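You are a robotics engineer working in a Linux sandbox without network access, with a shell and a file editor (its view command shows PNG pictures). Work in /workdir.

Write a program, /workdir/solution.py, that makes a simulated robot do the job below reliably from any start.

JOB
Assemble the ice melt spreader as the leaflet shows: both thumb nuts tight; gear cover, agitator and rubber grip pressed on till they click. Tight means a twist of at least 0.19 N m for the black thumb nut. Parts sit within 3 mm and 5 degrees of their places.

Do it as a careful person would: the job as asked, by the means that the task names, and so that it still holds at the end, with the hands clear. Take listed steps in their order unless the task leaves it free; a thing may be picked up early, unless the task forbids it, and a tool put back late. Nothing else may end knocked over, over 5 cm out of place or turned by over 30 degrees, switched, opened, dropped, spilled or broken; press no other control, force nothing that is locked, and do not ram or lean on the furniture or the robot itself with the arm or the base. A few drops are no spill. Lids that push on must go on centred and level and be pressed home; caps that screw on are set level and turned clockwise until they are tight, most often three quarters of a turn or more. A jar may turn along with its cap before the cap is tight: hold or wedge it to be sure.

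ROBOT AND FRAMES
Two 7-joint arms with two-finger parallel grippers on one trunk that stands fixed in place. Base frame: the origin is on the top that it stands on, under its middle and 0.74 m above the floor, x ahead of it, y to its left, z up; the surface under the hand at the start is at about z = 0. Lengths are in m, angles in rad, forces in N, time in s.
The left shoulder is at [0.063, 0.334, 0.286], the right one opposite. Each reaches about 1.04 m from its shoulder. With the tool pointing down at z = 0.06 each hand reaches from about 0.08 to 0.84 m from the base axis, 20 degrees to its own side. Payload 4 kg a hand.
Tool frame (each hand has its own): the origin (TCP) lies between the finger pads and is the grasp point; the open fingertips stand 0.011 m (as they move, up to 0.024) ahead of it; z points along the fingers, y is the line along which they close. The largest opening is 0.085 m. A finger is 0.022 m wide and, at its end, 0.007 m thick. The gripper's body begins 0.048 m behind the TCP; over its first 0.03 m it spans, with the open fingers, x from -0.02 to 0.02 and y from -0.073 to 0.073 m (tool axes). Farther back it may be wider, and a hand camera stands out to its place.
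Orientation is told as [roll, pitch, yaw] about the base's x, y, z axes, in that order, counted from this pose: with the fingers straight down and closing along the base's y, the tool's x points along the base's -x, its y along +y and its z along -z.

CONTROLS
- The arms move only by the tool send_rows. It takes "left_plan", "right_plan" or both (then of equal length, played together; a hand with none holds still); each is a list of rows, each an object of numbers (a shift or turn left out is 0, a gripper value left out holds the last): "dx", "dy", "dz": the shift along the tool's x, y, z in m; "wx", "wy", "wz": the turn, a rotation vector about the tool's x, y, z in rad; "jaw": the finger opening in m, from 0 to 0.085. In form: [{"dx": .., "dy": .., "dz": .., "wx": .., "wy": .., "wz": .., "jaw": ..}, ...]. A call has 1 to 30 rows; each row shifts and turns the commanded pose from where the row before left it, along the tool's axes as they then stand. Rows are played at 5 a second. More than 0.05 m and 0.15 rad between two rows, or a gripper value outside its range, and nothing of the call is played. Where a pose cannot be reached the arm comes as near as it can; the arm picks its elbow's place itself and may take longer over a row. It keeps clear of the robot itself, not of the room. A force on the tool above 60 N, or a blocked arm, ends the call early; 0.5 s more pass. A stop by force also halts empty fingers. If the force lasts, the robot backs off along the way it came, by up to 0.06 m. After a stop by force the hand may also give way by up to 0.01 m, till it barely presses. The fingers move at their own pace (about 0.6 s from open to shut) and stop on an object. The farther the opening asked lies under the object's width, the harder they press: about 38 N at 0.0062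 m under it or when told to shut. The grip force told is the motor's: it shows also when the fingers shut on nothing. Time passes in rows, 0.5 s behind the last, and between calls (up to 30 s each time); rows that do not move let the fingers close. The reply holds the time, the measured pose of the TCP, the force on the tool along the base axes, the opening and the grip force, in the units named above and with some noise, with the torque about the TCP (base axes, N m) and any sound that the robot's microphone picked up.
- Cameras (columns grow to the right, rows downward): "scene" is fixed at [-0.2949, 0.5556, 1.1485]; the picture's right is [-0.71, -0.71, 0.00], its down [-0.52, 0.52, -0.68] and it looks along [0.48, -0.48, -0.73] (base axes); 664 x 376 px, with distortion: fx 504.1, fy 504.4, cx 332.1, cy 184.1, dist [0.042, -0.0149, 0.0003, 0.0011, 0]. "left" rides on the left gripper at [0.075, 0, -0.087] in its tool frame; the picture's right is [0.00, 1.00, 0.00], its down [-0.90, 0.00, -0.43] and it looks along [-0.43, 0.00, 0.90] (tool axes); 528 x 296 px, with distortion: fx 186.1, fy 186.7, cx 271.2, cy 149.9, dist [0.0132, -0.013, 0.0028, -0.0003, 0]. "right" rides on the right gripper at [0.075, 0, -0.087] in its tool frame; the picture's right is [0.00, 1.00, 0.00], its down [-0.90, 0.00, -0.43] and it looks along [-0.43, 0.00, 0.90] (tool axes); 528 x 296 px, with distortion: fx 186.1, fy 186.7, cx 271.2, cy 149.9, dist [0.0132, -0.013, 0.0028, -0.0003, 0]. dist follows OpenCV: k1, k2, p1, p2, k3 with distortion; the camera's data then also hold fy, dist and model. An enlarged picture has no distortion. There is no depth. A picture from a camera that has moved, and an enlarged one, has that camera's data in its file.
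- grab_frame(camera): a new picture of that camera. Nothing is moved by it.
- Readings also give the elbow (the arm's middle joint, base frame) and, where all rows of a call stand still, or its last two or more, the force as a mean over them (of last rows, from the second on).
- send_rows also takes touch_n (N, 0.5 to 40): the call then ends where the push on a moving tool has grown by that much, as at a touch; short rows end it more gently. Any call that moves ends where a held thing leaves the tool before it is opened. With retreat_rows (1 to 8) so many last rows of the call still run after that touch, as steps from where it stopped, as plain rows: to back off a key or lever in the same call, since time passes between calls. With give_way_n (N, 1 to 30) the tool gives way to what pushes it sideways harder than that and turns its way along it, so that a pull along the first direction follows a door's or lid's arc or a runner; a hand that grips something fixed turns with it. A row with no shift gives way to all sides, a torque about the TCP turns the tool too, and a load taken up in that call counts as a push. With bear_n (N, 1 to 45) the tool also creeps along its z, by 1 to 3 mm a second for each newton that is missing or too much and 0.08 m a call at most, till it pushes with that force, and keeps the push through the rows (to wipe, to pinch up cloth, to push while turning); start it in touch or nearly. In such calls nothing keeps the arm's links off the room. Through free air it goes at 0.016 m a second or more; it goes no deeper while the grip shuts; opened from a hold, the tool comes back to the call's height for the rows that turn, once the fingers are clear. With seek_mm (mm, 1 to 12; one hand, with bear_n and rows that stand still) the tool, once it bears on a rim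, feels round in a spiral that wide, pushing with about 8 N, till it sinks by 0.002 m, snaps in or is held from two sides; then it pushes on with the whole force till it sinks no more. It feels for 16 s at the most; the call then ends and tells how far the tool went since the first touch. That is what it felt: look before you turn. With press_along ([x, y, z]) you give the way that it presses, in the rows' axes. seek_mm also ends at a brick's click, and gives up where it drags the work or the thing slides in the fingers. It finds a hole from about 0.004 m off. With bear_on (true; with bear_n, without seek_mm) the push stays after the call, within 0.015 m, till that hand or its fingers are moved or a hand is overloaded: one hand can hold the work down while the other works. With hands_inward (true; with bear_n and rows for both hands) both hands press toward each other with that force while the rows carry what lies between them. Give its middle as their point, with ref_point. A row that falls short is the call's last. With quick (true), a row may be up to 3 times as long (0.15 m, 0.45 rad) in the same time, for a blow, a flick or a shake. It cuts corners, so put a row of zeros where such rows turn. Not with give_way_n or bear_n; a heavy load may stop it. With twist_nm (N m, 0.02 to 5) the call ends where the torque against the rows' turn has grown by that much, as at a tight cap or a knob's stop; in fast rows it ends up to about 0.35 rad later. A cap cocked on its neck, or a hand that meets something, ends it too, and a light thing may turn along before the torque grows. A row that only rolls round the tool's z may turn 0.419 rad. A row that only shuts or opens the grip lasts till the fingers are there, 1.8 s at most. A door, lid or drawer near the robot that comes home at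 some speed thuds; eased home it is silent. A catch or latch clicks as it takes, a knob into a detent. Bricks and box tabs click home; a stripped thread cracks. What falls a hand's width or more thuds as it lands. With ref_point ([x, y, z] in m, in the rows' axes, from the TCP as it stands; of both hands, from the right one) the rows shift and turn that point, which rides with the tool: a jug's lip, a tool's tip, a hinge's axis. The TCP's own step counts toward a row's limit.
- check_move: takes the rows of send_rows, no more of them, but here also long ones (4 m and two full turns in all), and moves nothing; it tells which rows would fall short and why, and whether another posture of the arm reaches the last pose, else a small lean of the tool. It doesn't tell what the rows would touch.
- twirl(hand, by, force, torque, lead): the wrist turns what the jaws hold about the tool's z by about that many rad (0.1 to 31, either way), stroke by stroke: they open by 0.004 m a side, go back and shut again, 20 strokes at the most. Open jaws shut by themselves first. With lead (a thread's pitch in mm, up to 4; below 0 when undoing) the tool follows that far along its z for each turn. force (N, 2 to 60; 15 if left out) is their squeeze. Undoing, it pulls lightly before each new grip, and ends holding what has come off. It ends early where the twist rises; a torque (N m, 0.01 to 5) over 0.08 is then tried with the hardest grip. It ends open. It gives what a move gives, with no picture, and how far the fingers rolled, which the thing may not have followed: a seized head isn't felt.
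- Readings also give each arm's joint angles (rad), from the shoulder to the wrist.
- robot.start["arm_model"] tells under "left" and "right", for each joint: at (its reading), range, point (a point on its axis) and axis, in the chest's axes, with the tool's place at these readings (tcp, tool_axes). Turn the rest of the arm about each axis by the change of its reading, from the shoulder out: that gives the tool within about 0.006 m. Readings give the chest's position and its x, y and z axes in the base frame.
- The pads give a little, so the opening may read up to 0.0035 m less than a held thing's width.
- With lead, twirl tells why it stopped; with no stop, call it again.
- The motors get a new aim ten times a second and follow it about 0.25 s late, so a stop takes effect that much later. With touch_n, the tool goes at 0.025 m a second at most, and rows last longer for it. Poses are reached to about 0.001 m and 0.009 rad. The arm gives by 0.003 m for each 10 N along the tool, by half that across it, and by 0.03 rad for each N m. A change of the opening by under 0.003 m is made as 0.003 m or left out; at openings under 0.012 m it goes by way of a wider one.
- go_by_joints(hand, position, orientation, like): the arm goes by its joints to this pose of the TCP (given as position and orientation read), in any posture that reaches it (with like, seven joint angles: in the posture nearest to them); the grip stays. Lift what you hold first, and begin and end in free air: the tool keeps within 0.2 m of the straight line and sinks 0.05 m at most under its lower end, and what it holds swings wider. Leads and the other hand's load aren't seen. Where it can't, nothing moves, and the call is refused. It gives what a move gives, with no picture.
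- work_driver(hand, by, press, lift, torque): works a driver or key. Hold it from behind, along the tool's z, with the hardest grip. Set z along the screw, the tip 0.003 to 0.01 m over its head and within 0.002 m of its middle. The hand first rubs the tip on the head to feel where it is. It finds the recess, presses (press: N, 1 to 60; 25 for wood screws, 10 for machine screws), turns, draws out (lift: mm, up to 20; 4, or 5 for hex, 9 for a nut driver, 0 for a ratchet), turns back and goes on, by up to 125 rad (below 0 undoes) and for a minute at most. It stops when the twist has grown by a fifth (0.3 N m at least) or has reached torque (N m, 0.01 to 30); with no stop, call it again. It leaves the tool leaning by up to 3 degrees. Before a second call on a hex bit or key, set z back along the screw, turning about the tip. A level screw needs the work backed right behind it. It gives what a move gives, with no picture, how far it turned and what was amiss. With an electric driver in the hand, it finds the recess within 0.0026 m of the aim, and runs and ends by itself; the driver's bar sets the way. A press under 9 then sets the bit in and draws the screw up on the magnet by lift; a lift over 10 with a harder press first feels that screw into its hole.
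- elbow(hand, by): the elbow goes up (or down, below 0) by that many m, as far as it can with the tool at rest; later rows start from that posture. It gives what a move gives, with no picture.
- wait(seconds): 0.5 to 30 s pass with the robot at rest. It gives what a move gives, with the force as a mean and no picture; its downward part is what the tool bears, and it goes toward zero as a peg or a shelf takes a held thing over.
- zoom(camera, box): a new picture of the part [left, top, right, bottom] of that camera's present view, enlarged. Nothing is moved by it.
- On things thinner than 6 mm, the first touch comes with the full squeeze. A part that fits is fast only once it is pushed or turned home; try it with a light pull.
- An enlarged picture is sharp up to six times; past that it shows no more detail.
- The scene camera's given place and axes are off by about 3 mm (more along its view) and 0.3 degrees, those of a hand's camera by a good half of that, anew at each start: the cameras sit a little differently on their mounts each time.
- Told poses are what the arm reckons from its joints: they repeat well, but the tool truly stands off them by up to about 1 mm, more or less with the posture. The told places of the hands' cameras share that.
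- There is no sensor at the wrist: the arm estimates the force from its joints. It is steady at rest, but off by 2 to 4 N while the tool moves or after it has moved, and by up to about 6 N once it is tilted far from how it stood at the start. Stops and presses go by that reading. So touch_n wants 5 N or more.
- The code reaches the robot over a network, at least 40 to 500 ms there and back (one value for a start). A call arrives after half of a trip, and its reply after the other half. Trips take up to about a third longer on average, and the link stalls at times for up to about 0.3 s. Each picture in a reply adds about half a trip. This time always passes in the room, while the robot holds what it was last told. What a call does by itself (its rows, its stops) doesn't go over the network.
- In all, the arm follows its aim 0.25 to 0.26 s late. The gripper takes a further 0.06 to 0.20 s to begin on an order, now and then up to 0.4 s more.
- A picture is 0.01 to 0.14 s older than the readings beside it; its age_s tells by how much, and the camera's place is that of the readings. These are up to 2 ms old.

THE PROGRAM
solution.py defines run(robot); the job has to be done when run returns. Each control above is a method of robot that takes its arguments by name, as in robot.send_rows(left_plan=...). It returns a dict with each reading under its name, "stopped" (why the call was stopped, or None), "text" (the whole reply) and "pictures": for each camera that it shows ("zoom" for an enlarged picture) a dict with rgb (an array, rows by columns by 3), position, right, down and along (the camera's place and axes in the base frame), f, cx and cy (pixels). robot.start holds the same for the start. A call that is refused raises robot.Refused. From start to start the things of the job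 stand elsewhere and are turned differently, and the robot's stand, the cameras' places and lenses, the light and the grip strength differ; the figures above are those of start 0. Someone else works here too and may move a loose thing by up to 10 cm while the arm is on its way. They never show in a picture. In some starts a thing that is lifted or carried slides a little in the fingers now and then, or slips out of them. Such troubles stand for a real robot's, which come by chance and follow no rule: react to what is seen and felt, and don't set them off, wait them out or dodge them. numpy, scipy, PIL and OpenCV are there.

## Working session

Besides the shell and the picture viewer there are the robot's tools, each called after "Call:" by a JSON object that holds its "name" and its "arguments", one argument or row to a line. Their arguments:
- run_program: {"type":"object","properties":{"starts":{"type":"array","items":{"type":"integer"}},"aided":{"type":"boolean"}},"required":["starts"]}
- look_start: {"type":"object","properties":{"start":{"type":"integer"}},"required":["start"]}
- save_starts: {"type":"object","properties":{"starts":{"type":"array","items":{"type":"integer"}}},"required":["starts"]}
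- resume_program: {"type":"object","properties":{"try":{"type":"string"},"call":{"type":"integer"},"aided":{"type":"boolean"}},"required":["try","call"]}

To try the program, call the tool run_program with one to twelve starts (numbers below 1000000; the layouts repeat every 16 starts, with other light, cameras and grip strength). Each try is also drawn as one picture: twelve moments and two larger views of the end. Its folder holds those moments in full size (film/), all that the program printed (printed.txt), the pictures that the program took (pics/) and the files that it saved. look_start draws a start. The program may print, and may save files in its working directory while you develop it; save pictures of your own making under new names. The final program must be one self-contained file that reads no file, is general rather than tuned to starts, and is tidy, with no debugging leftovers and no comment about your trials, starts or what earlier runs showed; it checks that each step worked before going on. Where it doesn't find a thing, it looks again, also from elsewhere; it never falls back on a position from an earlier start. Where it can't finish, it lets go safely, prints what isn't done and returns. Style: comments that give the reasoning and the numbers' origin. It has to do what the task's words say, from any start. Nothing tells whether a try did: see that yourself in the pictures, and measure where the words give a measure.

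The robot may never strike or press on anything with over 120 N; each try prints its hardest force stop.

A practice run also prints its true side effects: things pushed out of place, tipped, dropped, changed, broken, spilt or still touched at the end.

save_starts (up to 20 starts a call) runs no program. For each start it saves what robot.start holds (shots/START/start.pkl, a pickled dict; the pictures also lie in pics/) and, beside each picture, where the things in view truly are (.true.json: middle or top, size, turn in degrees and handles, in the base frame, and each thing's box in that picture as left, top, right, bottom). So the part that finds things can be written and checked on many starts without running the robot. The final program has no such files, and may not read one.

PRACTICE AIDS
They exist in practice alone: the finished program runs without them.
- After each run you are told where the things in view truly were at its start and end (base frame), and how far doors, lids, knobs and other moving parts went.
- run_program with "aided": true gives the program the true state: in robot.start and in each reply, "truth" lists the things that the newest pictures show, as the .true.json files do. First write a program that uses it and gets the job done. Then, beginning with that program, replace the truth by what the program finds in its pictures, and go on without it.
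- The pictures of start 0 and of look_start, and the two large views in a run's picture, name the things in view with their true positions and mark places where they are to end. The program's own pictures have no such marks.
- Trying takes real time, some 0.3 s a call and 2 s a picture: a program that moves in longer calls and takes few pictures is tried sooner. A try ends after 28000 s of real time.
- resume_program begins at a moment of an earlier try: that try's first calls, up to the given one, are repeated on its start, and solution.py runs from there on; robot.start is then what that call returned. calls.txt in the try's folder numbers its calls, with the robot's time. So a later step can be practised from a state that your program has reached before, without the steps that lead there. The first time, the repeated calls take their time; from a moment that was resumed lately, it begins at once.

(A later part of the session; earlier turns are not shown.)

Call:
{"name": "run_program", "arguments": {
  "starts": [445,455,456,457,458,459,460,461,462,463,464,465]
}}

```text
start 445: the program ran to its end; ended at 1569 s after 692 calls; force stops 0; side effects: none; picture: runs/109_start445/film.png
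truly, at the start (base frame, m): spreader body middle [0.265, -0.3, 0.061], turned 3.0 degrees; gear spindle middle [0.543, -0.023, 0.064], turned -121.0 degrees; gear crank middle [0.189, -0.394, 0.025], turned 179.0 degrees; spinner disc middle [0.254, 0.085, 0.011], turned 139.0 degrees; hopper deck middle [0.409, 0.108, 0.009], turned 175.0 degrees; flow disc middle [0.371, -0.019, 0.01], turned -125.0 degrees; hopper middle [0.576, -0.663, 0.04], turned -145.0 degrees; lump sieve middle [0.28, -0.572, 0.012], turned -119.0 degrees; gear cover middle [0.35, -0.119, 0.018], turned 40.0 degrees; black thumb nut middle [0.21, -0.035, 0.008], turned -33.0 degrees; black thumb nut middle [0.444, -0.147, 0.008], turned 119.0 degrees; agitator middle [0.492, -0.208, 0.009], turned 102.0 degrees; rubber grip middle [0.423, -0.482, 0.015], turned -84.0 degrees; crank rest middle [0.51, -0.447, 0.027], turned -90.0 degrees; spindle holder middle [0.543, -0.023, 0.008], turned -121.0 degrees; spreader leaflet middle [0.671, -0.313, 0.133], turned -86.0 degrees
truly, at the end (base frame, m): spreader body middle [0.267, -0.296, 0.061], turned 0.0 degrees; gear spindle middle [0.293, -0.296, 0.084], turned -180.0 degrees; gear crank middle [0.352, -0.296, 0.038], turned 0.0 degrees; spinner disc middle [0.293, -0.296, 0.097], turned 0.0 degrees; hopper deck middle [0.293, -0.297, 0.118], turned 0.0 degrees; flow disc middle [0.293, -0.296, 0.123], turned 2.0 degrees; hopper middle [0.293, -0.296, 0.154], turned 80.0 degrees; lump sieve middle [0.293, -0.296, 0.184], turned -60.0 degrees; gear cover middle [0.3, -0.296, 0.068], turned 0.0 degrees; black thumb nut middle [0.344, -0.256, 0.121], turned 18.0 degrees; black thumb nut middle [0.241, -0.336, 0.121], turned 66.0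 degrees; agitator middle [0.293, -0.296, 0.142], turned -179.0 degrees; rubber grip middle [0.189, -0.296, 0.073], turned 108.0 degrees; crank rest middle [0.51, -0.447, 0.027], turned -90.0 degrees; spreader leaflet middle [0.671, -0.313, 0.133], turned -86.0 degrees
The spreader is assembled.

start 455: the program ran to its end; ended at 1473 s after 684 calls; force stops 0; side effects: none; picture: runs/109_start455/film.png
truly, at the start (base frame, m): spreader body middle [0.368, -0.236, 0.061], turned 46.0 degrees; gear spindle middle [0.31, 0.03, 0.064], turned -46.0 degrees; gear crank middle [0.481, -0.384, 0.025], turned 32.0 degrees; spinner disc middle [0.071, 0.079, 0.011], turned 46.0 degrees; hopper deck middle [0.16, 0.234, 0.009], turned 84.0 degrees; flow disc middle [0.214, 0.003, 0.01], turned -92.0 degrees; hopper middle [0.701, -0.313, 0.04], turned -144.0 degrees; lump sieve middle [0.419, -0.518, 0.012], turned -164.0 degrees; gear cover middle [0.128, -0.053, 0.018], turned 142.0 degrees; black thumb nut middle [0.428, -0.305, 0.008], turned 22.0 degrees; black thumb nut middle [0.167, -0.287, 0.008], turned -32.0 degrees; agitator middle [0.347, -0.056, 0.009], turned 58.0 degrees; rubber grip middle [0.235, -0.207, 0.015], turned 100.0 degrees; spreader leaflet middle [0.507, 0.081, 0.133], turned -50.0 degrees; crank rest middle [0.535, -0.168, 0.027], turned -45.0 degrees; spindle holder middle [0.31, 0.03, 0.008], turned -46.0 degrees
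truly, at the end (base frame, m): spreader body middle [0.369, -0.237, 0.061], turned 48.0 degrees; gear spindle middle [0.386, -0.218, 0.084], turned -70.0 degrees; spinner disc middle [0.387, -0.218, 0.097], turned 46.0 degrees; hopper deck middle [0.386, -0.218, 0.118], turned 48.0 degrees; flow disc middle [0.387, -0.218, 0.123], turned -133.0 degrees; hopper middle [0.387, -0.218, 0.154], turned 49.0 degrees; lump sieve middle [0.387, -0.218, 0.184], turned -132.0 degrees; gear cover middle [0.391, -0.213, 0.068], turned 48.0 degrees; black thumb nut middle [0.382, -0.283, 0.121], turned 173.0 degrees; black thumb nut middle [0.391, -0.152, 0.121], turned -167.0 degrees; agitator middle [0.386, -0.218, 0.142], turned 50.0 degrees; rubber grip middle [0.317, -0.295, 0.073], turned -87.0 degrees; crank rest middle [0.535, -0.168, 0.027], turned -45.0 degrees; spreader leaflet middle [0.507, 0.081, 0.133], turned -50.0 degrees; spindle holder middle [0.31, 0.03, 0.008], turned -46.0 degrees
The spreader is assembled.

start 456: the program ran to its end; ended at 1410 s after 689 calls; force stops 0; side effects: none; picture: runs/109_start456/film.png
truly, at the start (base frame, m): spreader body middle [0.4, -0.126, 0.061], turned 60.0 degrees; gear spindle middle [0.259, 0.079, 0.064], turned -11.0 degrees; gear crank middle [0.652, -0.151, 0.038], turned -42.0 degrees; spinner disc middle [0.214, -0.038, 0.011], turned 120.0 degrees; hopper deck middle [0.228, 0.262, 0.009], turned -122.0 degrees; flow disc middle [0.189, -0.16, 0.01], turned -36.0 degrees; hopper middle [0.53, -0.308, 0.04], turned 169.0 degrees; lump sieve middle [0.237, -0.413, 0.012], turned 33.0 degrees; gear cover middle [0.211, -0.259, 0.018], turned -144.0 degrees; black thumb nut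 middle [0.169, 0.046, 0.008], turned 26.0 degrees; black thumb nut middle [0.347, 0.039, 0.008], turned -102.0 degrees; agitator middle [0.477, -0.429, 0.009], turned -39.0 degrees; rubber grip middle [0.793, -0.18, 0.015], turned -105.0 degrees; spreader leaflet middle [0.53, 0.138, 0.133], turned -45.0 degrees; spindle holder middle [0.259, 0.079, 0.008], turned -11.0 degrees; crank rest middle [0.642, -0.142, 0.027], turned -42.0 degrees
truly, at the end (base frame, m): spreader body middle [0.4, -0.125, 0.061], turned 61.0 degrees; gear spindle middle [0.412, -0.102, 0.084], turned -28.0 degrees; gear crank middle [0.441, -0.05, 0.038], turned 62.0 degrees; spinner disc middle [0.413, -0.102, 0.097], turned -29.0 degrees; hopper deck middle [0.412, -0.103, 0.118], turned 61.0 degrees; flow disc middle [0.413, -0.102, 0.123], turned 63.0 degrees; hopper middle [0.413, -0.103, 0.154], turned -175.0 degrees; lump sieve middle [0.413, -0.103, 0.184], turned 61.0 degrees; gear cover middle [0.416, -0.096, 0.068], turned 61.0 degrees; black thumb nut middle [0.402, -0.037, 0.121], turned 96.0 degrees; black thumb nut middle [0.423, -0.167, 0.121], turned -129.0 degrees; agitator middle [0.412, -0.102, 0.142], turned 61.0 degrees; rubber grip middle [0.363, -0.193, 0.073], turned -60.0 degrees; spreader leaflet middle [0.53, 0.138, 0.133], turned -45.0 degrees; crank rest middle [0.642, -0.142, 0.027], turned -42.0 degrees; spindle holder middle [0.259, 0.079, 0.008], turned -11.0 degrees
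The spreader is assembled.

start 457: the program ran to its end; ended at 2289 s after 1085 calls; force stops 0; side effects: none; picture: runs/109_start457/film.png
truly, at the start (base frame, m): spreader body middle [0.353, -0.068, 0.061], turned 4.0 degrees; gear spindle middle [0.465, 0.05, 0.064], turned -124.0 degrees; gear crank middle [0.324, -0.373, 0.025], turned -153.0 degrees; spinner disc middle [0.235, 0.106, 0.011], turned -106.0 degrees; hopper deck middle [0.535, 0.25, 0.009], turned -144.0 degrees; flow disc middle [0.369, 0.186, 0.01], turned 39.0 degrees; hopper middle [0.542, -0.5, 0.04], turned -125.0 degrees; lump sieve middle [0.192, -0.513, 0.012], turned -13.0 degrees; gear cover middle [0.177, -0.13, 0.018], turned 79.0 degrees; black thumb nut middle [0.527, -0.076, 0.008], turned 162.0 degrees; black thumb nut middle [0.485, -0.17, 0.008], turned 38.0 degrees; agitator middle [0.459, -0.241, 0.009], turned -176.0 degrees; rubber grip middle [0.284, -0.17, 0.015], turned 2.0 degrees; spindle holder middle [0.465, 0.05, 0.008], turned -124.0 degrees; spreader leaflet middle [0.674, -0.1, 0.133], turned -90.0 degrees; crank rest middle [0.51, -0.297, 0.027], turned -90.0 degrees
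truly, at the end (base frame, m): spreader body middle [0.353, -0.063, 0.061], turned 4.0 degrees; spinner disc middle [0.379, -0.062, 0.097], turned -87.0 degrees; hopper deck middle [0.378, -0.062, 0.118], turned 3.0 degrees; flow disc middle [0.379, -0.062, 0.123], turned -176.0 degrees; hopper middle [0.379, -0.062, 0.154], turned -76.0 degrees; lump sieve middle [0.38, -0.062, 0.184], turned 4.0 degrees; gear cover middle [0.385, -0.061, 0.068], turned 4.0 degrees; black thumb nut middle [0.428, -0.018, 0.121], turned -143.0 degrees; black thumb nut middle [0.329, -0.105, 0.121], turned -9.0 degrees; agitator middle [0.378, -0.062, 0.142], turned 3.0 degrees; rubber grip middle [0.275, -0.068, 0.073], turned 153.0 degrees; spindle holder middle [0.466, 0.049, 0.008], turned -124.0 degrees; spreader leaflet middle [0.674, -0.1, 0.133], turned -90.0 degrees; crank rest middle [0.505, -0.291, 0.027], turned -90.0 degrees
Mishap: the gear cover is not where it was.
Mishap: the gear cover is not where it was.
Mishap: the rubber grip has slipped out.
Mishap: the hopper has slipped out.
Mishap: the lump sieve is turned.
The spreader is assembled.

start 458: the program ran to its end; ended at 1488 s after 719 calls; force stops 0; side effects: none; picture: runs/109_start458/film.png
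truly, at the start (base frame, m): spreader body middle [0.4, -0.168, 0.061], turned -109.0 degrees; gear spindle middle [0.503, 0.039, 0.064], turned -86.0 degrees; gear crank middle [0.199, -0.24, 0.025], turned 175.0 degrees; spinner disc middle [0.221, 0.18, 0.011], turned 71.0 degrees; hopper deck middle [0.406, 0.196, 0.009], turned 63.0 degrees; flow disc middle [0.229, -0.009, 0.01], turned 118.0 degrees; hopper middle [0.634, -0.573, 0.04], turned 59.0 degrees; lump sieve middle [0.36, -0.553, 0.012], turned 31.0 degrees; gear cover middle [0.402, 0.003, 0.018], turned 26.0 degrees; black thumb nut middle [0.374, -0.342, 0.008], turned -139.0 degrees; black thumb nut middle [0.181, -0.164, 0.008], turned 174.0 degrees; agitator middle [0.241, -0.37, 0.009], turned 122.0 degrees; rubber grip middle [0.475, -0.227, 0.015], turned 14.0 degrees; spreader leaflet middle [0.663, -0.104, 0.133], turned -90.0 degrees; spindle holder middle [0.503, 0.039, 0.008], turned -86.0 degrees; crank rest middle [0.51, -0.347, 0.027], turned -90.0 degrees
truly, at the end (base frame, m): spreader body middle [0.4, -0.169, 0.061], turned -110.0 degrees; gear spindle middle [0.391, -0.194, 0.084], turned 100.0 degrees; gear crank middle [0.371, -0.249, 0.038], turned -110.0 degrees; spinner disc middle [0.391, -0.194, 0.097], turned 71.0 degrees; hopper deck middle [0.391, -0.193, 0.118], turned -109.0 degrees; flow disc middle [0.391, -0.194, 0.123], turned 71.0 degrees; hopper middle [0.391, -0.193, 0.154], turned -74.0 degrees; lump sieve middle [0.391, -0.194, 0.184], turned 100.0 degrees; gear cover middle [0.389, -0.2, 0.068], turned -110.0 degrees; black thumb nut middle [0.371, -0.131, 0.121], turned -79.0 degrees; black thumb nut middle [0.411, -0.256, 0.121], turned 154.0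 degrees; agitator middle [0.391, -0.194, 0.142], turned 70.0 degrees; rubber grip middle [0.426, -0.096, 0.073], turned 114.0 degrees; crank rest middle [0.51, -0.347, 0.027], turned -90.0 degrees; spreader leaflet middle [0.663, -0.104, 0.133], turned -90.0 degrees; spindle holder middle [0.503, 0.039, 0.008], turned -86.0 degrees
Mishap: the gear cover is not where it was.
The spreader is assembled.

start 459: the program ran to its end; ended at 1570 s after 740 calls; force stops 0; side effects: none; picture: runs/109_start459/film.png
truly, at the start (base frame, m): spreader body middle [0.44, 0.129, 0.061], turned 118.0 degrees; gear spindle middle [0.499, 0.389, 0.064], turned -72.0 degrees; gear crank middle [0.458, -0.052, 0.038], turned -69.0 degrees; spinner disc middle [0.206, 0.519, 0.011], turned 6.0 degrees; hopper deck middle [0.575, 0.587, 0.009], turned -111.0 degrees; flow disc middle [0.261, 0.406, 0.01], turned 63.0 degrees; hopper middle [0.461, -0.27, 0.04], turned -90.0 degrees; lump sieve middle [0.24, 0.022, 0.012], turned 89.0 degrees; gear cover middle [0.227, 0.278, 0.018], turned 73.0 degrees; black thumb nut middle [0.307, 0.169, 0.008], turned -27.0 degrees; black thumb nut middle [0.377, -0.017, 0.008], turned 126.0 degrees; agitator middle [0.33, -0.186, 0.009], turned -79.0 degrees; rubber grip middle [0.209, 0.161, 0.015], turned 164.0 degrees; crank rest middle [0.453, -0.04, 0.027], turned -69.0 degrees; spindle holder middle [0.499, 0.389, 0.008], turned -72.0 degrees; spreader leaflet middle [0.667, 0.135, 0.133], turned -89.0 degrees
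truly, at the end (base frame, m): spreader body middle [0.439, 0.127, 0.061], turned 115.0 degrees; gear spindle middle [0.428, 0.151, 0.084], turned -95.0 degrees; gear crank middle [0.404, 0.206, 0.038], turned 115.0 degrees; spinner disc middle [0.428, 0.151, 0.097], turned -66.0 degrees; hopper deck middle [0.428, 0.151, 0.118], turned 115.0 degrees; flow disc middle [0.429, 0.151, 0.123], turned 116.0 degrees; hopper middle [0.428, 0.151, 0.154], turned 130.0 degrees; lump sieve middle [0.428, 0.151, 0.184], turned 145.0 degrees; gear cover middle [0.425, 0.157, 0.068], turned 115.0 degrees; black thumb nut middle [0.486, 0.12, 0.121], turned -133.0 degrees; black thumb nut middle [0.37, 0.182, 0.121], turned -155.0 degrees; agitator middle [0.428, 0.151, 0.142], turned -65.0 degrees; rubber grip middle [0.471, 0.056, 0.073], turned -87.0 degrees; spreader leaflet middle [0.667, 0.135, 0.133], turned -89.0 degrees; crank rest middle [0.453, -0.04, 0.027], turned -69.0 degrees; spindle holder middle [0.499, 0.389, 0.008], turned -72.0 degrees
Mishap: the spinner disc has slipped out.
Mishap: the spinner disc is turned.
Mishap: the lump sieve is turned.
The spreader is assembled.

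start 460: the program ran to its end; ended at 1792 s after 862 calls; force stops 0; side effects: none; picture: runs/109_start460/film.png
truly, at the start (base frame, m): spreader body middle [0.262, -0.124, 0.061], turned 66.0 degrees; gear spindle middle [0.166, 0.037, 0.064], turned -53.0 degrees; gear crank middle [0.296, -0.457, 0.025], turned -139.0 degrees; spinner disc middle [0.061, 0.172, 0.011], turned 125.0 degrees; hopper deck middle [0.237, 0.298, 0.009], turned -156.0 degrees; flow disc middle [0.407, -0.193, 0.01], turned -153.0 degrees; hopper middle [0.695, -0.384, 0.04], turned -156.0 degrees; lump sieve middle [0.525, -0.469, 0.012], turned -64.0 degrees; gear cover middle [0.098, -0.09, 0.018], turned 134.0 degrees; black thumb nut middle [0.404, -0.039, 0.008], turned 116.0 degrees; agitator middle [0.284, -0.282, 0.009], turned -91.0 degrees; rubber grip middle [0.461, -0.349, 0.015], turned -118.0 degrees; spreader leaflet middle [0.523, 0.06, 0.133], turned -44.0 degrees; crank rest middle [0.535, -0.168, 0.027], turned -45.0 degrees
truly, at the end (base frame, m): spreader body middle [0.262, -0.124, 0.061], turned 65.0 degrees; gear spindle middle [0.273, -0.1, 0.084], turned 156.0 degrees; gear crank middle [0.298, -0.046, 0.038], turned 65.0 degrees; spinner disc middle [0.273, -0.1, 0.097], turned -26.0 degrees; hopper deck middle [0.274, -0.1, 0.118], turned 65.0 degrees; flow disc middle [0.273, -0.1, 0.123], turned -115.0 degrees; hopper middle [0.274, -0.101, 0.154], turned 80.0 degrees; lump sieve middle [0.274, -0.101, 0.184], turned 5.0 degrees; gear cover middle [0.276, -0.094, 0.068], turned 65.0 degrees; black thumb nut middle [0.259, -0.036, 0.121], turned 161.0 degrees; black thumb nut middle [0.288, -0.164, 0.121], turned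 13.0 degrees; agitator middle [0.273, -0.1, 0.142], turned -115.0 degrees; rubber grip middle [0.23, -0.194, 0.073], turned -58.0 degrees; spindle holder middle [0.166, 0.037, 0.008], turned -53.0 degrees; spreader leaflet middle [0.523, 0.06, 0.133], turned -44.0 degrees; crank rest middle [0.535, -0.168, 0.027], turned -45.0 degrees
Mishap: the left arm finds no free way.
Mishap: the left arm finds no free way.
Mishap: the flow disc is turned.
Mishap: the flow disc is turned.
Mishap: the rubber grip lies the other way round.
Mishap: the lump sieve is turned.
The spreader is assembled.

start 461: the program ran to its end; ended at 1409 s after 688 calls; force stops 0; side effects: none; picture: runs/109_start461/film.png
truly, at the start (base frame, m): spreader body middle [0.265, -0.3, 0.061], turned 3.0 degrees; gear spindle middle [0.543, -0.023, 0.064], turned -121.0 degrees; gear crank middle [0.189, -0.394, 0.025], turned 179.0 degrees; spinner disc middle [0.254, 0.085, 0.011], turned 139.0 degrees; hopper deck middle [0.409, 0.108, 0.009], turned 175.0 degrees; flow disc middle [0.371, -0.019, 0.01], turned -125.0 degrees; hopper middle [0.576, -0.663, 0.04], turned -145.0 degrees; lump sieve middle [0.28, -0.572, 0.012], turned -119.0 degrees; gear cover middle [0.35, -0.119, 0.018], turned 40.0 degrees; black thumb nut middle [0.21, -0.035, 0.008], turned -33.0 degrees; black thumb nut middle [0.444, -0.147, 0.008], turned 119.0 degrees; agitator middle [0.492, -0.208, 0.009], turned 102.0 degrees; rubber grip middle [0.423, -0.482, 0.015], turned -84.0 degrees; crank rest middle [0.51, -0.447, 0.027], turned -90.0 degrees; spindle holder middle [0.543, -0.023, 0.008], turned -121.0 degrees; spreader leaflet middle [0.671, -0.313, 0.133], turned -86.0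 degrees
truly, at the end (base frame, m): spreader body middle [0.265, -0.297, 0.061], turned 0.0 degrees; gear spindle middle [0.291, -0.297, 0.084], turned -150.0 degrees; gear crank middle [0.351, -0.298, 0.038], turned 0.0 degrees; spinner disc middle [0.291, -0.298, 0.097], turned -91.0 degrees; hopper deck middle [0.291, -0.297, 0.118], turned 0.0 degrees; flow disc middle [0.291, -0.298, 0.123], turned 2.0 degrees; hopper middle [0.291, -0.298, 0.154], turned 83.0 degrees; lump sieve middle [0.292, -0.298, 0.184], turned -60.0 degrees; gear cover middle [0.298, -0.297, 0.068], turned 0.0 degrees; black thumb nut middle [0.343, -0.258, 0.121], turned -142.0 degrees; black thumb nut middle [0.239, -0.337, 0.121], turned 77.0 degrees; agitator middle [0.291, -0.297, 0.142], turned -180.0 degrees; rubber grip middle [0.187, -0.297, 0.073], turned 101.0 degrees; crank rest middle [0.51, -0.447, 0.027], turned -90.0 degrees; spreader leaflet middle [0.671, -0.313, 0.133], turned -86.0 degrees
The spreader is assembled.

start 462: the program ran to its end; ended at 1708 s after 794 calls; force stops 0; side effects: none; picture: runs/109_start462/film.png
truly, at the start (base frame, m): spreader body middle [0.299, -0.155, 0.061], turned -34.0 degrees; gear spindle middle [0.307, 0.055, 0.064], turned -69.0 degrees; gear crank middle [0.382, -0.559, 0.025], turned -141.0 degrees; spinner disc middle [0.166, -0.048, 0.011], turned -131.0 degrees; hopper deck middle [0.096, 0.133, 0.009], turned -179.0 degrees; flow disc middle [0.509, -0.168, 0.01], turned 179.0 degrees; hopper middle [0.726, -0.342, 0.04], turned -35.0 degrees; lump sieve middle [0.537, -0.507, 0.012], turned -112.0 degrees; gear cover middle [0.08, -0.132, 0.018], turned 59.0 degrees; black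 thumb nut middle [0.286, -0.338, 0.008], turned -28.0 degrees; black thumb nut middle [0.321, -0.419, 0.008], turned -126.0 degrees; agitator middle [0.443, -0.13, 0.009], turned 110.0 degrees; rubber grip middle [0.385, -0.393, 0.015], turned -53.0 degrees; spreader leaflet middle [0.555, 0.029, 0.133], turned -45.0 degrees; spindle holder middle [0.307, 0.055, 0.008], turned -69.0 degrees; crank rest middle [0.606, -0.238, 0.027], turned -45.0 degrees
truly, at the end (base frame, m): spreader body middle [0.303, -0.153, 0.061], turned -36.0 degrees; gear spindle middle [0.324, -0.169, 0.084], turned 54.0 degrees; gear crank middle [0.372, -0.204, 0.038], turned -36.0 degrees; spinner disc middle [0.324, -0.169, 0.097], turned 143.0 degrees; hopper deck middle [0.324, -0.169, 0.118], turned 144.0 degrees; flow disc middle [0.324, -0.169, 0.123], turned 144.0 degrees; hopper middle [0.324, -0.169, 0.154], turned 170.0 degrees; lump sieve middle [0.324, -0.169, 0.184], turned 84.0 degrees; gear cover middle [0.329, -0.173, 0.068], turned -36.0 degrees; black thumb nut middle [0.389, -0.167, 0.121], turned 70.0 degrees; black thumb nut middle [0.258, -0.17, 0.121], turned 178.0 degrees; agitator middle [0.324, -0.169, 0.142], turned 143.0 degrees; rubber grip middle [0.24, -0.107, 0.073], turned 99.0 degrees; spindle holder middle [0.307, 0.055, 0.008], turned -69.0 degrees; spreader leaflet middle [0.555, 0.029, 0.133], turned -45.0 degrees; crank rest middle [0.606, -0.238, 0.027], turned -45.0 degrees
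Mishap: the spinner disc has slipped out.
Mishap: the spinner disc is turned.
Mishap: the hopper deck has slipped out.
The spreader is assembled.

start 463: the program ran to its end; ended at 1353 s after 528 calls; force stops 0; side effects: none; picture: runs/109_start463/film.png
truly, at the start (base frame, m): spreader body middle [0.169, 0.162, 0.061], turned 121.0 degrees; gear spindle middle [0.404, 0.359, 0.064], turned -91.0 degrees; gear crank middle [0.274, -0.107, 0.025], turned 106.0 degrees; spinner disc middle [0.202, 0.586, 0.011], turned 117.0 degrees; hopper deck middle [0.471, 0.49, 0.009], turned -84.0 degrees; flow disc middle [0.368, 0.214, 0.01], turned -112.0 degrees; hopper middle [0.343, -0.313, 0.04], turned -72.0 degrees; lump sieve middle [0.062, -0.153, 0.012], turned -90.0 degrees; gear cover middle [0.177, 0.338, 0.018], turned 88.0 degrees; black thumb nut middle [0.224, 0.008, 0.008], turned -38.0 degrees; black thumb nut middle [0.204, 0.443, 0.008], turned 111.0 degrees; agitator middle [0.301, 0.109, 0.009], turned 124.0 degrees; rubber grip middle [0.31, -0.013, 0.015], turned 0.0 degrees; crank rest middle [0.41, -0.047, 0.027], turned -90.0 degrees; spreader leaflet middle [0.572, 0.15, 0.133], turned -92.0 degrees; spindle holder middle [0.404, 0.359, 0.008], turned -91.0 degrees
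truly, at the end (base frame, m): spreader body middle [0.162, 0.174, 0.061], turned 153.0 degrees; gear spindle middle [0.139, 0.186, 0.084], turned -147.0 degrees; gear crank middle [0.086, 0.213, 0.038], turned 153.0 degrees; spinner disc middle [0.14, 0.187, 0.097], turned -27.0 degrees; hopper deck middle [0.14, 0.186, 0.119], turned 153.0 degrees; flow disc middle [0.368, 0.214, 0.01], turned -112.0 degrees; hopper middle [0.343, -0.313, 0.04], turned -72.0 degrees; lump sieve middle [0.062, -0.153, 0.012], turned -90.0 degrees; gear cover middle [0.133, 0.189, 0.068], turned 153.0 degrees; black thumb nut middle [0.204, 0.198, 0.121], turned -46.0 degrees; black thumb nut middle [0.204, 0.443, 0.008], turned 111.0 degrees; agitator middle [0.301, 0.109, 0.009], turned 124.0 degrees; rubber grip middle [0.31, -0.013, 0.015], turned 0.0 degrees; spindle holder middle [0.404, 0.359, 0.008], turned -91.0 degrees; spreader leaflet middle [0.572, 0.15, 0.133], turned -92.0 degrees; crank rest middle [0.41, -0.047, 0.027], turned -90.0 degrees
Mishap: the spinner disc is not where it was.
Mishap: the spinner disc is turned.
Mishap: the spreader body is not where it was.
Mishap: no hand can bring the black thumb nut to its place.
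Mishap: no hand can bring the black thumb nut to its place.
Mishap: no hand can bring the black thumb nut to its place.
Mishap: no hand can bring the black thumb nut to its place.
Mishap: no hand can bring the black thumb nut to its place.
Mishap: no hand can bring the black thumb nut to its place.
Mishap: no hand can bring the black thumb nut to its place.
Mishap: no hand can bring the black thumb nut to its place.
Mishap: no hand can bring the black thumb nut to its place.
Mishap: no hand can bring the black thumb nut to its place.
Mishap: no hand can bring the black thumb nut to its place.
Mishap: no hand can bring the black thumb nut to its place.
Given up, as no hand can bring the black thumb nut to its place. Not fitted: black thumb nut, flow disc, agitator, rubber grip, hopper, lump sieve.

start 464: the program ran to its end; ended at 1618 s after 750 calls; force stops 0; side effects: none; picture: runs/109_start464/film.png
truly, at the start (base frame, m): spreader body middle [0.309, -0.196, 0.061], turned -92.0 degrees; gear spindle middle [0.467, -0.07, 0.064], turned -58.0 degrees; gear crank middle [0.263, -0.377, 0.025], turned 137.0 degrees; spinner disc middle [0.167, 0.142, 0.011], turned 95.0 degrees; hopper deck middle [0.501, 0.118, 0.009], turned 27.0 degrees; flow disc middle [0.347, -0.012, 0.01], turned 160.0 degrees; hopper middle [0.523, -0.592, 0.04], turned 112.0 degrees; lump sieve middle [0.305, -0.511, 0.012], turned -122.0 degrees; gear cover middle [0.242, 0.029, 0.018], turned 12.0 degrees; black thumb nut middle [0.502, -0.167, 0.008], turned 109.0 degrees; black thumb nut middle [0.139, -0.34, 0.008], turned -110.0 degrees; agitator middle [0.432, -0.142, 0.009], turned -160.0 degrees; rubber grip middle [0.216, -0.149, 0.015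], turned -89.0 degrees; crank rest middle [0.46, -0.397, 0.027], turned -90.0 degrees; spindle holder middle [0.467, -0.07, 0.008], turned -58.0 degrees; spreader leaflet middle [0.633, -0.212, 0.133], turned -90.0 degrees
truly, at the end (base frame, m): spreader body middle [0.308, -0.196, 0.061], turned -93.0 degrees; gear spindle middle [0.307, -0.222, 0.084], turned -62.0 degrees; gear crank middle [0.304, -0.282, 0.038], turned -93.0 degrees; spinner disc middle [0.307, -0.222, 0.097], turned 87.0 degrees; hopper deck middle [0.307, -0.222, 0.118], turned 87.0 degrees; flow disc middle [0.307, -0.223, 0.123], turned -92.0 degrees; hopper middle [0.307, -0.223, 0.154], turned -40.0 degrees; lump sieve middle [0.307, -0.222, 0.184], turned -63.0 degrees; gear cover middle [0.306, -0.229, 0.068], turned -93.0 degrees; black thumb nut middle [0.269, -0.168, 0.121], turned -160.0 degrees; black thumb nut middle [0.344, -0.276, 0.121], turned -10.0 degrees; agitator middle [0.307, -0.222, 0.142], turned -93.0 degrees; rubber grip middle [0.312, -0.118, 0.073], turned 57.0 degrees; spindle holder middle [0.467, -0.07, 0.008], turned -58.0 degrees; crank rest middle [0.46, -0.397, 0.027], turned -90.0 degrees; spreader leaflet middle [0.633, -0.212, 0.133], turned -90.0 degrees
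Mishap: the lump sieve is turned.
The spreader is assembled.

start 465: the program ran to its end; ended at 7105 s after 2224 calls; force stops 0; side effects: none; picture: runs/109_start465/film.png
truly, at the start (base frame, m): spreader body middle [0.43, -0.114, 0.061], turned 8.0 degrees; gear spindle middle [0.377, 0.18, 0.064], turned -91.0 degrees; gear crank middle [0.511, -0.264, 0.038], turned -86.0 degrees; spinner disc middle [0.336, 0.417, 0.011], turned -147.0 degrees; hopper deck middle [0.522, 0.261, 0.009], turned -8.0 degrees; flow disc middle [0.397, 0.038, 0.01], turned -37.0 degrees; hopper middle [0.571, -0.444, 0.04], turned -81.0 degrees; lump sieve middle [0.304, -0.509, 0.012], turned -154.0 degrees; gear cover middle [0.163, -0.013, 0.018], turned -54.0 degrees; black thumb nut middle [0.306, -0.009, 0.008], turned -158.0 degrees; black thumb nut middle [0.142, 0.163, 0.008], turned -104.0 degrees; agitator middle [0.222, -0.186, 0.009], turned 98.0 degrees; rubber grip middle [0.383, -0.334, 0.015], turned 41.0 degrees; crank rest middle [0.51, -0.251, 0.027], turned -86.0 degrees; spreader leaflet middle [0.666, -0.036, 0.133], turned -91.0 degrees; spindle holder middle [0.377, 0.18, 0.008], turned -91.0 degrees
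truly, at the end (base frame, m): spreader body middle [0.43, -0.114, 0.061], turned 8.0 degrees; gear spindle middle [0.456, -0.11, 0.084], turned 7.0 degrees; gear crank middle [0.515, -0.102, 0.038], turned 7.0 degrees; spinner disc middle [0.456, -0.111, 0.097], turned -83.0 degrees; hopper deck middle [0.4, 0.2, 0.024], turned -173.0 degrees; flow disc middle [0.397, 0.038, 0.01], turned -37.0 degrees; hopper middle [0.571, -0.444, 0.04], turned -81.0 degrees; lump sieve middle [0.304, -0.509, 0.012], turned -154.0 degrees; gear cover middle [0.463, -0.109, 0.068], turned 8.0 degrees; black thumb nut middle [0.306, -0.009, 0.008], turned -158.0 degrees; black thumb nut middle [0.142, 0.163, 0.008], turned -104.0 degrees; agitator middle [0.222, -0.186, 0.009], turned 98.0 degrees; rubber grip middle [0.383, -0.334, 0.015], turned 41.0 degrees; spreader leaflet middle [0.666, -0.036, 0.133], turned -91.0 degrees; crank rest middle [0.51, -0.251, 0.027], turned -86.0 degrees; spindle holder middle [0.377, 0.18, 0.008], turned -91.0 degrees
Mishap: the spinner disc is turned.
Mishap: the hopper deck is askew in the fingers.
Mishap: the hopper deck is not where it was.
Mishap: the hopper deck is not where it was.
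Mishap: the hopper deck is not to be found.
Mishap: the hopper deck is not where it was.
Mishap: no hand can get at the hopper deck.
Mishap: no hand can get at the hopper deck.
Mishap: the hopper deck is not where it was.
Mishap: the hopper deck is not to be found.
Mishap: no hand can get at the hopper deck.
Mishap: no hand can get at the hopper deck.
Mishap: no hand can get at the hopper deck.
Given up, as no hand can get at the hopper deck. Not fitted: hopper deck, black thumb nut, black thumb nut, flow disc, agitator, rubber grip, hopper, lump sieve.
```

```bash
cd /workdir; ls runs/109_start463 runs/109_start465; wc -l runs/109_start463/calls.txt runs/109_start465/calls.txt; ls runs/109_start465/pics | wc -l; tail -30 runs/109_start463/calls.txt | cut -c1-220; sed -n 1,181p src/h_plan.py
```

```text
runs/109_start463:
calls.txt
film
film.png
pics
printed.txt
solution.py

runs/109_start465:
calls.txt
film
film.png
pics
printed.txt
solution.py
  528 runs/109_start463/calls.txt
 2224 runs/109_start465/calls.txt
 2752 total
1222
499 1164.2 s wait
500 1165.6 s send_rows
501 1167.0 s send_rows
502 1185.2 s wait
503 1186.7 s send_rows
504 1188.1 s send_rows
505 1206.8 s wait
506 1208.2 s send_rows
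507 1209.6 s send_rows
508 1229.2 s wait
509 1230.6 s send_rows
510 1232.0 s send_rows
511 1254.6 s wait
512 1256.0 s send_rows
513 1257.5 s send_rows
514 1280.2 s wait
515 1281.7 s send_rows
516 1283.1 s send_rows
517 1302.8 s wait
518 1304.2 s send_rows
519 1305.7 s send_rows
520 1323.5 s wait
521 1325.0 s send_rows
522 1326.4 s send_rows
523 1345.7 s wait
524 1347.1 s send_rows
525 1348.6 s send_rows
526 1349.9 s wait
527 1351.3 s send_rows
528 1352.8 s send_rows


# ---------------------------------------------------------------- choosing hands and grasps

EASY, AWKWARD = 2.5, 3.5        # costs of a plan; a hand that leans by 30 degrees costs 2
MIDDLE = np.array([0.4, 0, 0])  # halfway along the reach of both hands


def least_distance(things, points):
    return min(thing.shape.distance(apply(inv(thing.pose), points)).min() for thing in things)


class Planner(Table):
    """Finds the ways in which the parts can be moved without the hands touching anything else."""

    def __init__(self, robot):
        super().__init__(robot)
        self.passages = {}
        self.mishaps = collections.Counter()        # by hand and part; a hand that has failed costs more

    def over_seat(self, part, seat):
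        """How far above its seat a part hangs clear of all that stands under it."""
        own, below = apply(seat, part.outline), self.assembly(part).outline()
        near = cdist(below[:, :2], own[:, :2]).min(1) < 20 * MM
        return max(below[near, 2].max() - own[:, 2].min(), part.guides[0]) + 12 * MM

    def passage(self, hand, T, height, jaw, skip, swing=0.0):
        """A cost for going down to the tool pose T from this height above it, and for rolling to and fro
        there by swing; infinite without room."""
        key = (hand, skip, round(height, 3), round(jaw, 3), (np.round(T, 4) + 0.0).tobytes())
        if key not in self.passages:
            q = hand.arm.solve(T, 0.2)
            room = -1 if q is None else hand.line_clearance([raised(T, height), T], jaw, [skip])
            for angle in (swing, -swing) if swing and room >= 0 else ():
                room = min(room, *(hand.clearance(posture, jaw + 8 * MM, [skip], avoid=hand.other.shoulder)
                                   - (abs(posture[6]) > 2.7) for posture in hand.arm.following(q, turn(z=angle))))
            # Under 8 mm of room costs extra, and so does rolling with the wrist far from its middle.
            self.passages[key] = np.inf if room < 0 else (strain(hand, q) + max(0.0, 1 - room / 0.008)
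                                                          + 0.15 * swing * q[6] ** 2)
        return self.passages[key]

    def take_cost(self, hand, part, T, grasp):
        return self.passage(hand, T @ grasp.pose, part.hover(), part.opening(grasp), part)

    def best_seat(self, hand, part, grasp):
        """Of the part's equal seats, the one that the hand reaches best with this grasp, and its cost."""
        height, jaw = self.over_seat(part, part.seat) + 5 * MM, grasp.width + 6 * MM
        return min(((self.passage(hand, self.body.pose @ seat @ grasp.pose, height, jaw, part, part.swing), seat)
                    for seat in part.seats()), key=FIRST)

    def nearest_seat(self, part):
        return min(part.seats(), key=lambda seat: norm(rotvec(inv(self.body.pose @ seat) @ part.pose)))

    def plan(self, part, T, limit=np.inf):
        """The cost, the hand and the grasp with which the part goes best to its seat, from the pose T if given."""
        best = (limit, None, None)
        for grasp, hand in itertools.product(sorted(part.grasps(), key=lambda grasp: grasp.cost), self.hands):
            cost = grasp.cost + self.mishaps[hand, part]
            if cost < best[0] and grasp.fits:
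                cost += 0 if T is None else 0.5 * self.take_cost(hand, part, T, grasp)
                if cost < best[0]:
                    best = min(best, (cost + self.best_seat(hand, part, grasp)[0], hand, grasp), key=FIRST)
        return best

    def free_spots(self, part):
        """Empty places on the table between the things on it, first those that both hands reach well."""
        known = [thing for thing in self.room.things if thing.pose is not None]
        table = hull([thing.centre()[:2] for thing in known] + [point[:2] for point in self.top(-0.1)])
        spots, others = [], [thing for thing in known if thing is not part]
        for x, y, _ in grid(0.36, 0.04) + MIDDLE:
            room = least_distance(others, [(x, y, 0.01), (x, y, 0.1)])
            if room > part.radius + 0.012 and cv2.pointPolygonTest(table, (x, y), False) > 0:
                spots.append((norm((x, y, 0) - MIDDLE) - 3 * min(room - part.radius, 0.05), np.array([x, y, 0])))
        return [spot for _, spot in sorted(spots, key=FIRST)]

    def takes(self, part, T, grasps):
        """The few best ways (cost, hand, grasp) to take the part from the pose T."""
        takes = [(grasp.cost + self.mishaps[hand, part] + self.take_cost(hand, part, T, grasp), hand, grasp)
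                 for grasp in grasps for hand in self.hands]
        return sorted([take for take in takes if take[0] < np.inf], key=FIRST)[:6]

    def put_downs(self, part, takes, rest):
        """For each free spot, the ways (cost, hand, grasp, pose) to put the part down there after these
        takes, so that it lies as it does at the pose rest."""
        for spot in self.free_spots(part)[:25] if takes else []:
            options = []
            for angle in np.arange(12) * 30 * DEG:
                T = shift(*spot) @ turn(z=angle) @ shift(*-part.centre(rest) * (1, 1, 0)) @ rest
                options.append((*min(((c + self.take_cost(h, part, T, g), h, g) for c, h, g in takes), key=FIRST), T))
            yield sorted([option for option in options if option[0] < np.inf], key=FIRST)

    def detour(self, part, limit):
        """A hand, a grasp and a place to put the part down, from where it goes in at a cost below limit."""
        # Where it has landed close beside something, it may have to be taken off the middle of the pads.
        edgewise = (Grasp(shift(*by * MM * unit(np.cross(T[:3, 1], part.pose[2, :3]))) @ T, width,
                          cost + abs(by) / 4, fits)
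                    for T, width, cost, fits in part.grasps() for by in (4, -4, 7, -7, 9, -9))
        takes = self.takes(part, part.pose, part.grasps()) or self.takes(part, part.pose, edgewise)
        for options in self.put_downs(part, takes, part.lying(part.pose)):
            for _, hand, grasp, T in options[:12 if part.period or not part.stands else 1]:
                if self.plan(part, T, limit)[1]:
                    return hand, grasp, T
        return None

    def righting(self, part):
        """A hand, a grasp and a place to put a fallen part down, so that it lies as usual or nearer to that.
        Where it doesn't yet, a hand has to have room for the next turn."""
        self.passages.clear()
        for rest in part.stages(part.pose):
            takes, final = self.takes(part, part.pose, part.turning(part.pose, rest)), part.outcome(rest) < 0.2
            stages = [] if final or not takes else part.stages(rest)[:-1]
            onward = [grasp for stage in stages for grasp in part.turning(rest, stage)]
            for options in itertools.islice(self.put_downs(part, takes, rest), 8):
                for _, hand, grasp, T in options:
                    if final or self.takes(part, T, onward):
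                        return hand, grasp, T
        return None

    def dragging(self, part):
        """A hand, its pose with the shut fingertips on the part's top, and a shift of 5 cm into the open."""
        points, others = apply(part.pose, part.bulk), [thing for thing in self.known() if thing is not part]
        top = points[points[:, 2] > points[:, 2].max() - 2 * MM]
        top = np.r_[min(top, key=lambda point: norm(point - top.mean(0)))[:2], points[:, 2].max()]

        def room(way):
            return least_distance(others, points[:200] + way)

        least = min(room(0) + MM, 5 * MM)
        ways = [way for way in (turn(z=angle)[:3, 0] * 0.05 for angle in np.arange(24) * 15 * DEG)
                if all(room(way * share) > least for share in (0.2, 0.45, 0.7, 1))]
        # Fingers that lean touch with their lower corner.
        poses = {tilt: turn(y=tilt * DEG) @ DOWN @ shift(np.sign(tilt) * PAD, 0, -fingertip(0))
                 for tilt in (0, 15, -15, 30, -30)}
        for way in sorted(ways, key=lambda way: 0.2 * norm((top + way - MIDDLE)[:2]) - min(room(way), 0.04))[:4]:
            options = []
            for yaw, tilt, hand in itertools.product(np.arange(12) * 30 * DEG, poses, self.hands):
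                ends = [shift(*at) @ turn(z=yaw) @ poses[tilt] for at in (top, top + way)]
                cost = abs(tilt) / 15 + sum(self.passage(hand, T, HOVER, 0.0, part) for T in ends)
                options.append((cost, hand, ends[0]))
            cost, hand, T = min(options, key=FIRST)
            if cost < np.inf:
                return hand, T, way
        if part.fallen:
            part.fall()     # its pose may be mistaken
        raise Trouble(f'no hand can get at the {part.name}')

    def hardest(self, T, limit):
        """The highest cost of putting any part in, if the bare body stood at T."""
        home, poses, worst = self.body.pose, [part.pose for part in self.parts], 0
        self.body.pose = T
        self.passages.clear()
        for part in self.parts:
            worst = max(worst, self.plan(part, None, limit)[0]) if worst < limit else worst
            part.fitted, part.pose = part.seat, T @ part.seat
        for part, before in zip(self.parts, poses):
            part.fitted, part.pose = None, before
        self.body.pose = home
        self.passages.clear()
        return worst

    def better_stand(self):
        """A hand, a grasp and a pose to push the bare body to, if it stands so close to an arm that a
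        part is awkward to put in. The smallest push that helps is taken."""
        body, others = self.body, [thing for thing in self.known() if thing is not self.body]
        cost = self.hardest(body.pose, 9)
        if cost < AWKWARD:
            return None
        takes = [(g.cost + self.passage(h, body.pose @ g.pose, HOVER, body.opening(g), None), h, g)
                 for g in body.grasps() for h in self.hands]
        pushes = itertools.product(grid(45 * MM, 15 * MM), np.array([0, -25, 25, -50, 50]) * DEG)
        best = None
        for offset, angle in sorted(pushes, key=lambda push: norm(push[0]) + 0.03 * abs(push[1])):
            T = shift(*offset) @ spun(body.pose, angle, body.centre())
            swept = np.vstack([apply(between(body.pose, T, share), body.outline) for share in (0.3, 0.6, 1)])
            if cost > EASY and least_distance(others, swept) > 10 * MM:
                effort, hand, grasp = min(((c + self.take_cost(h, body, T, g), h, g) for c, h, g in takes), key=FIRST)
                found = self.hardest(T, cost - 0.5) if effort < np.inf else cost
                if found < cost - 0.5:
                    cost, best = found, (hand, grasp, T)
        say('stand', cost, best and (best[0].name, f1((best[2] - body.pose)[:2, 3]), wrap(heading(best[2]) - heading(body.pose)) / DEG))  # DEV
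        return best
```

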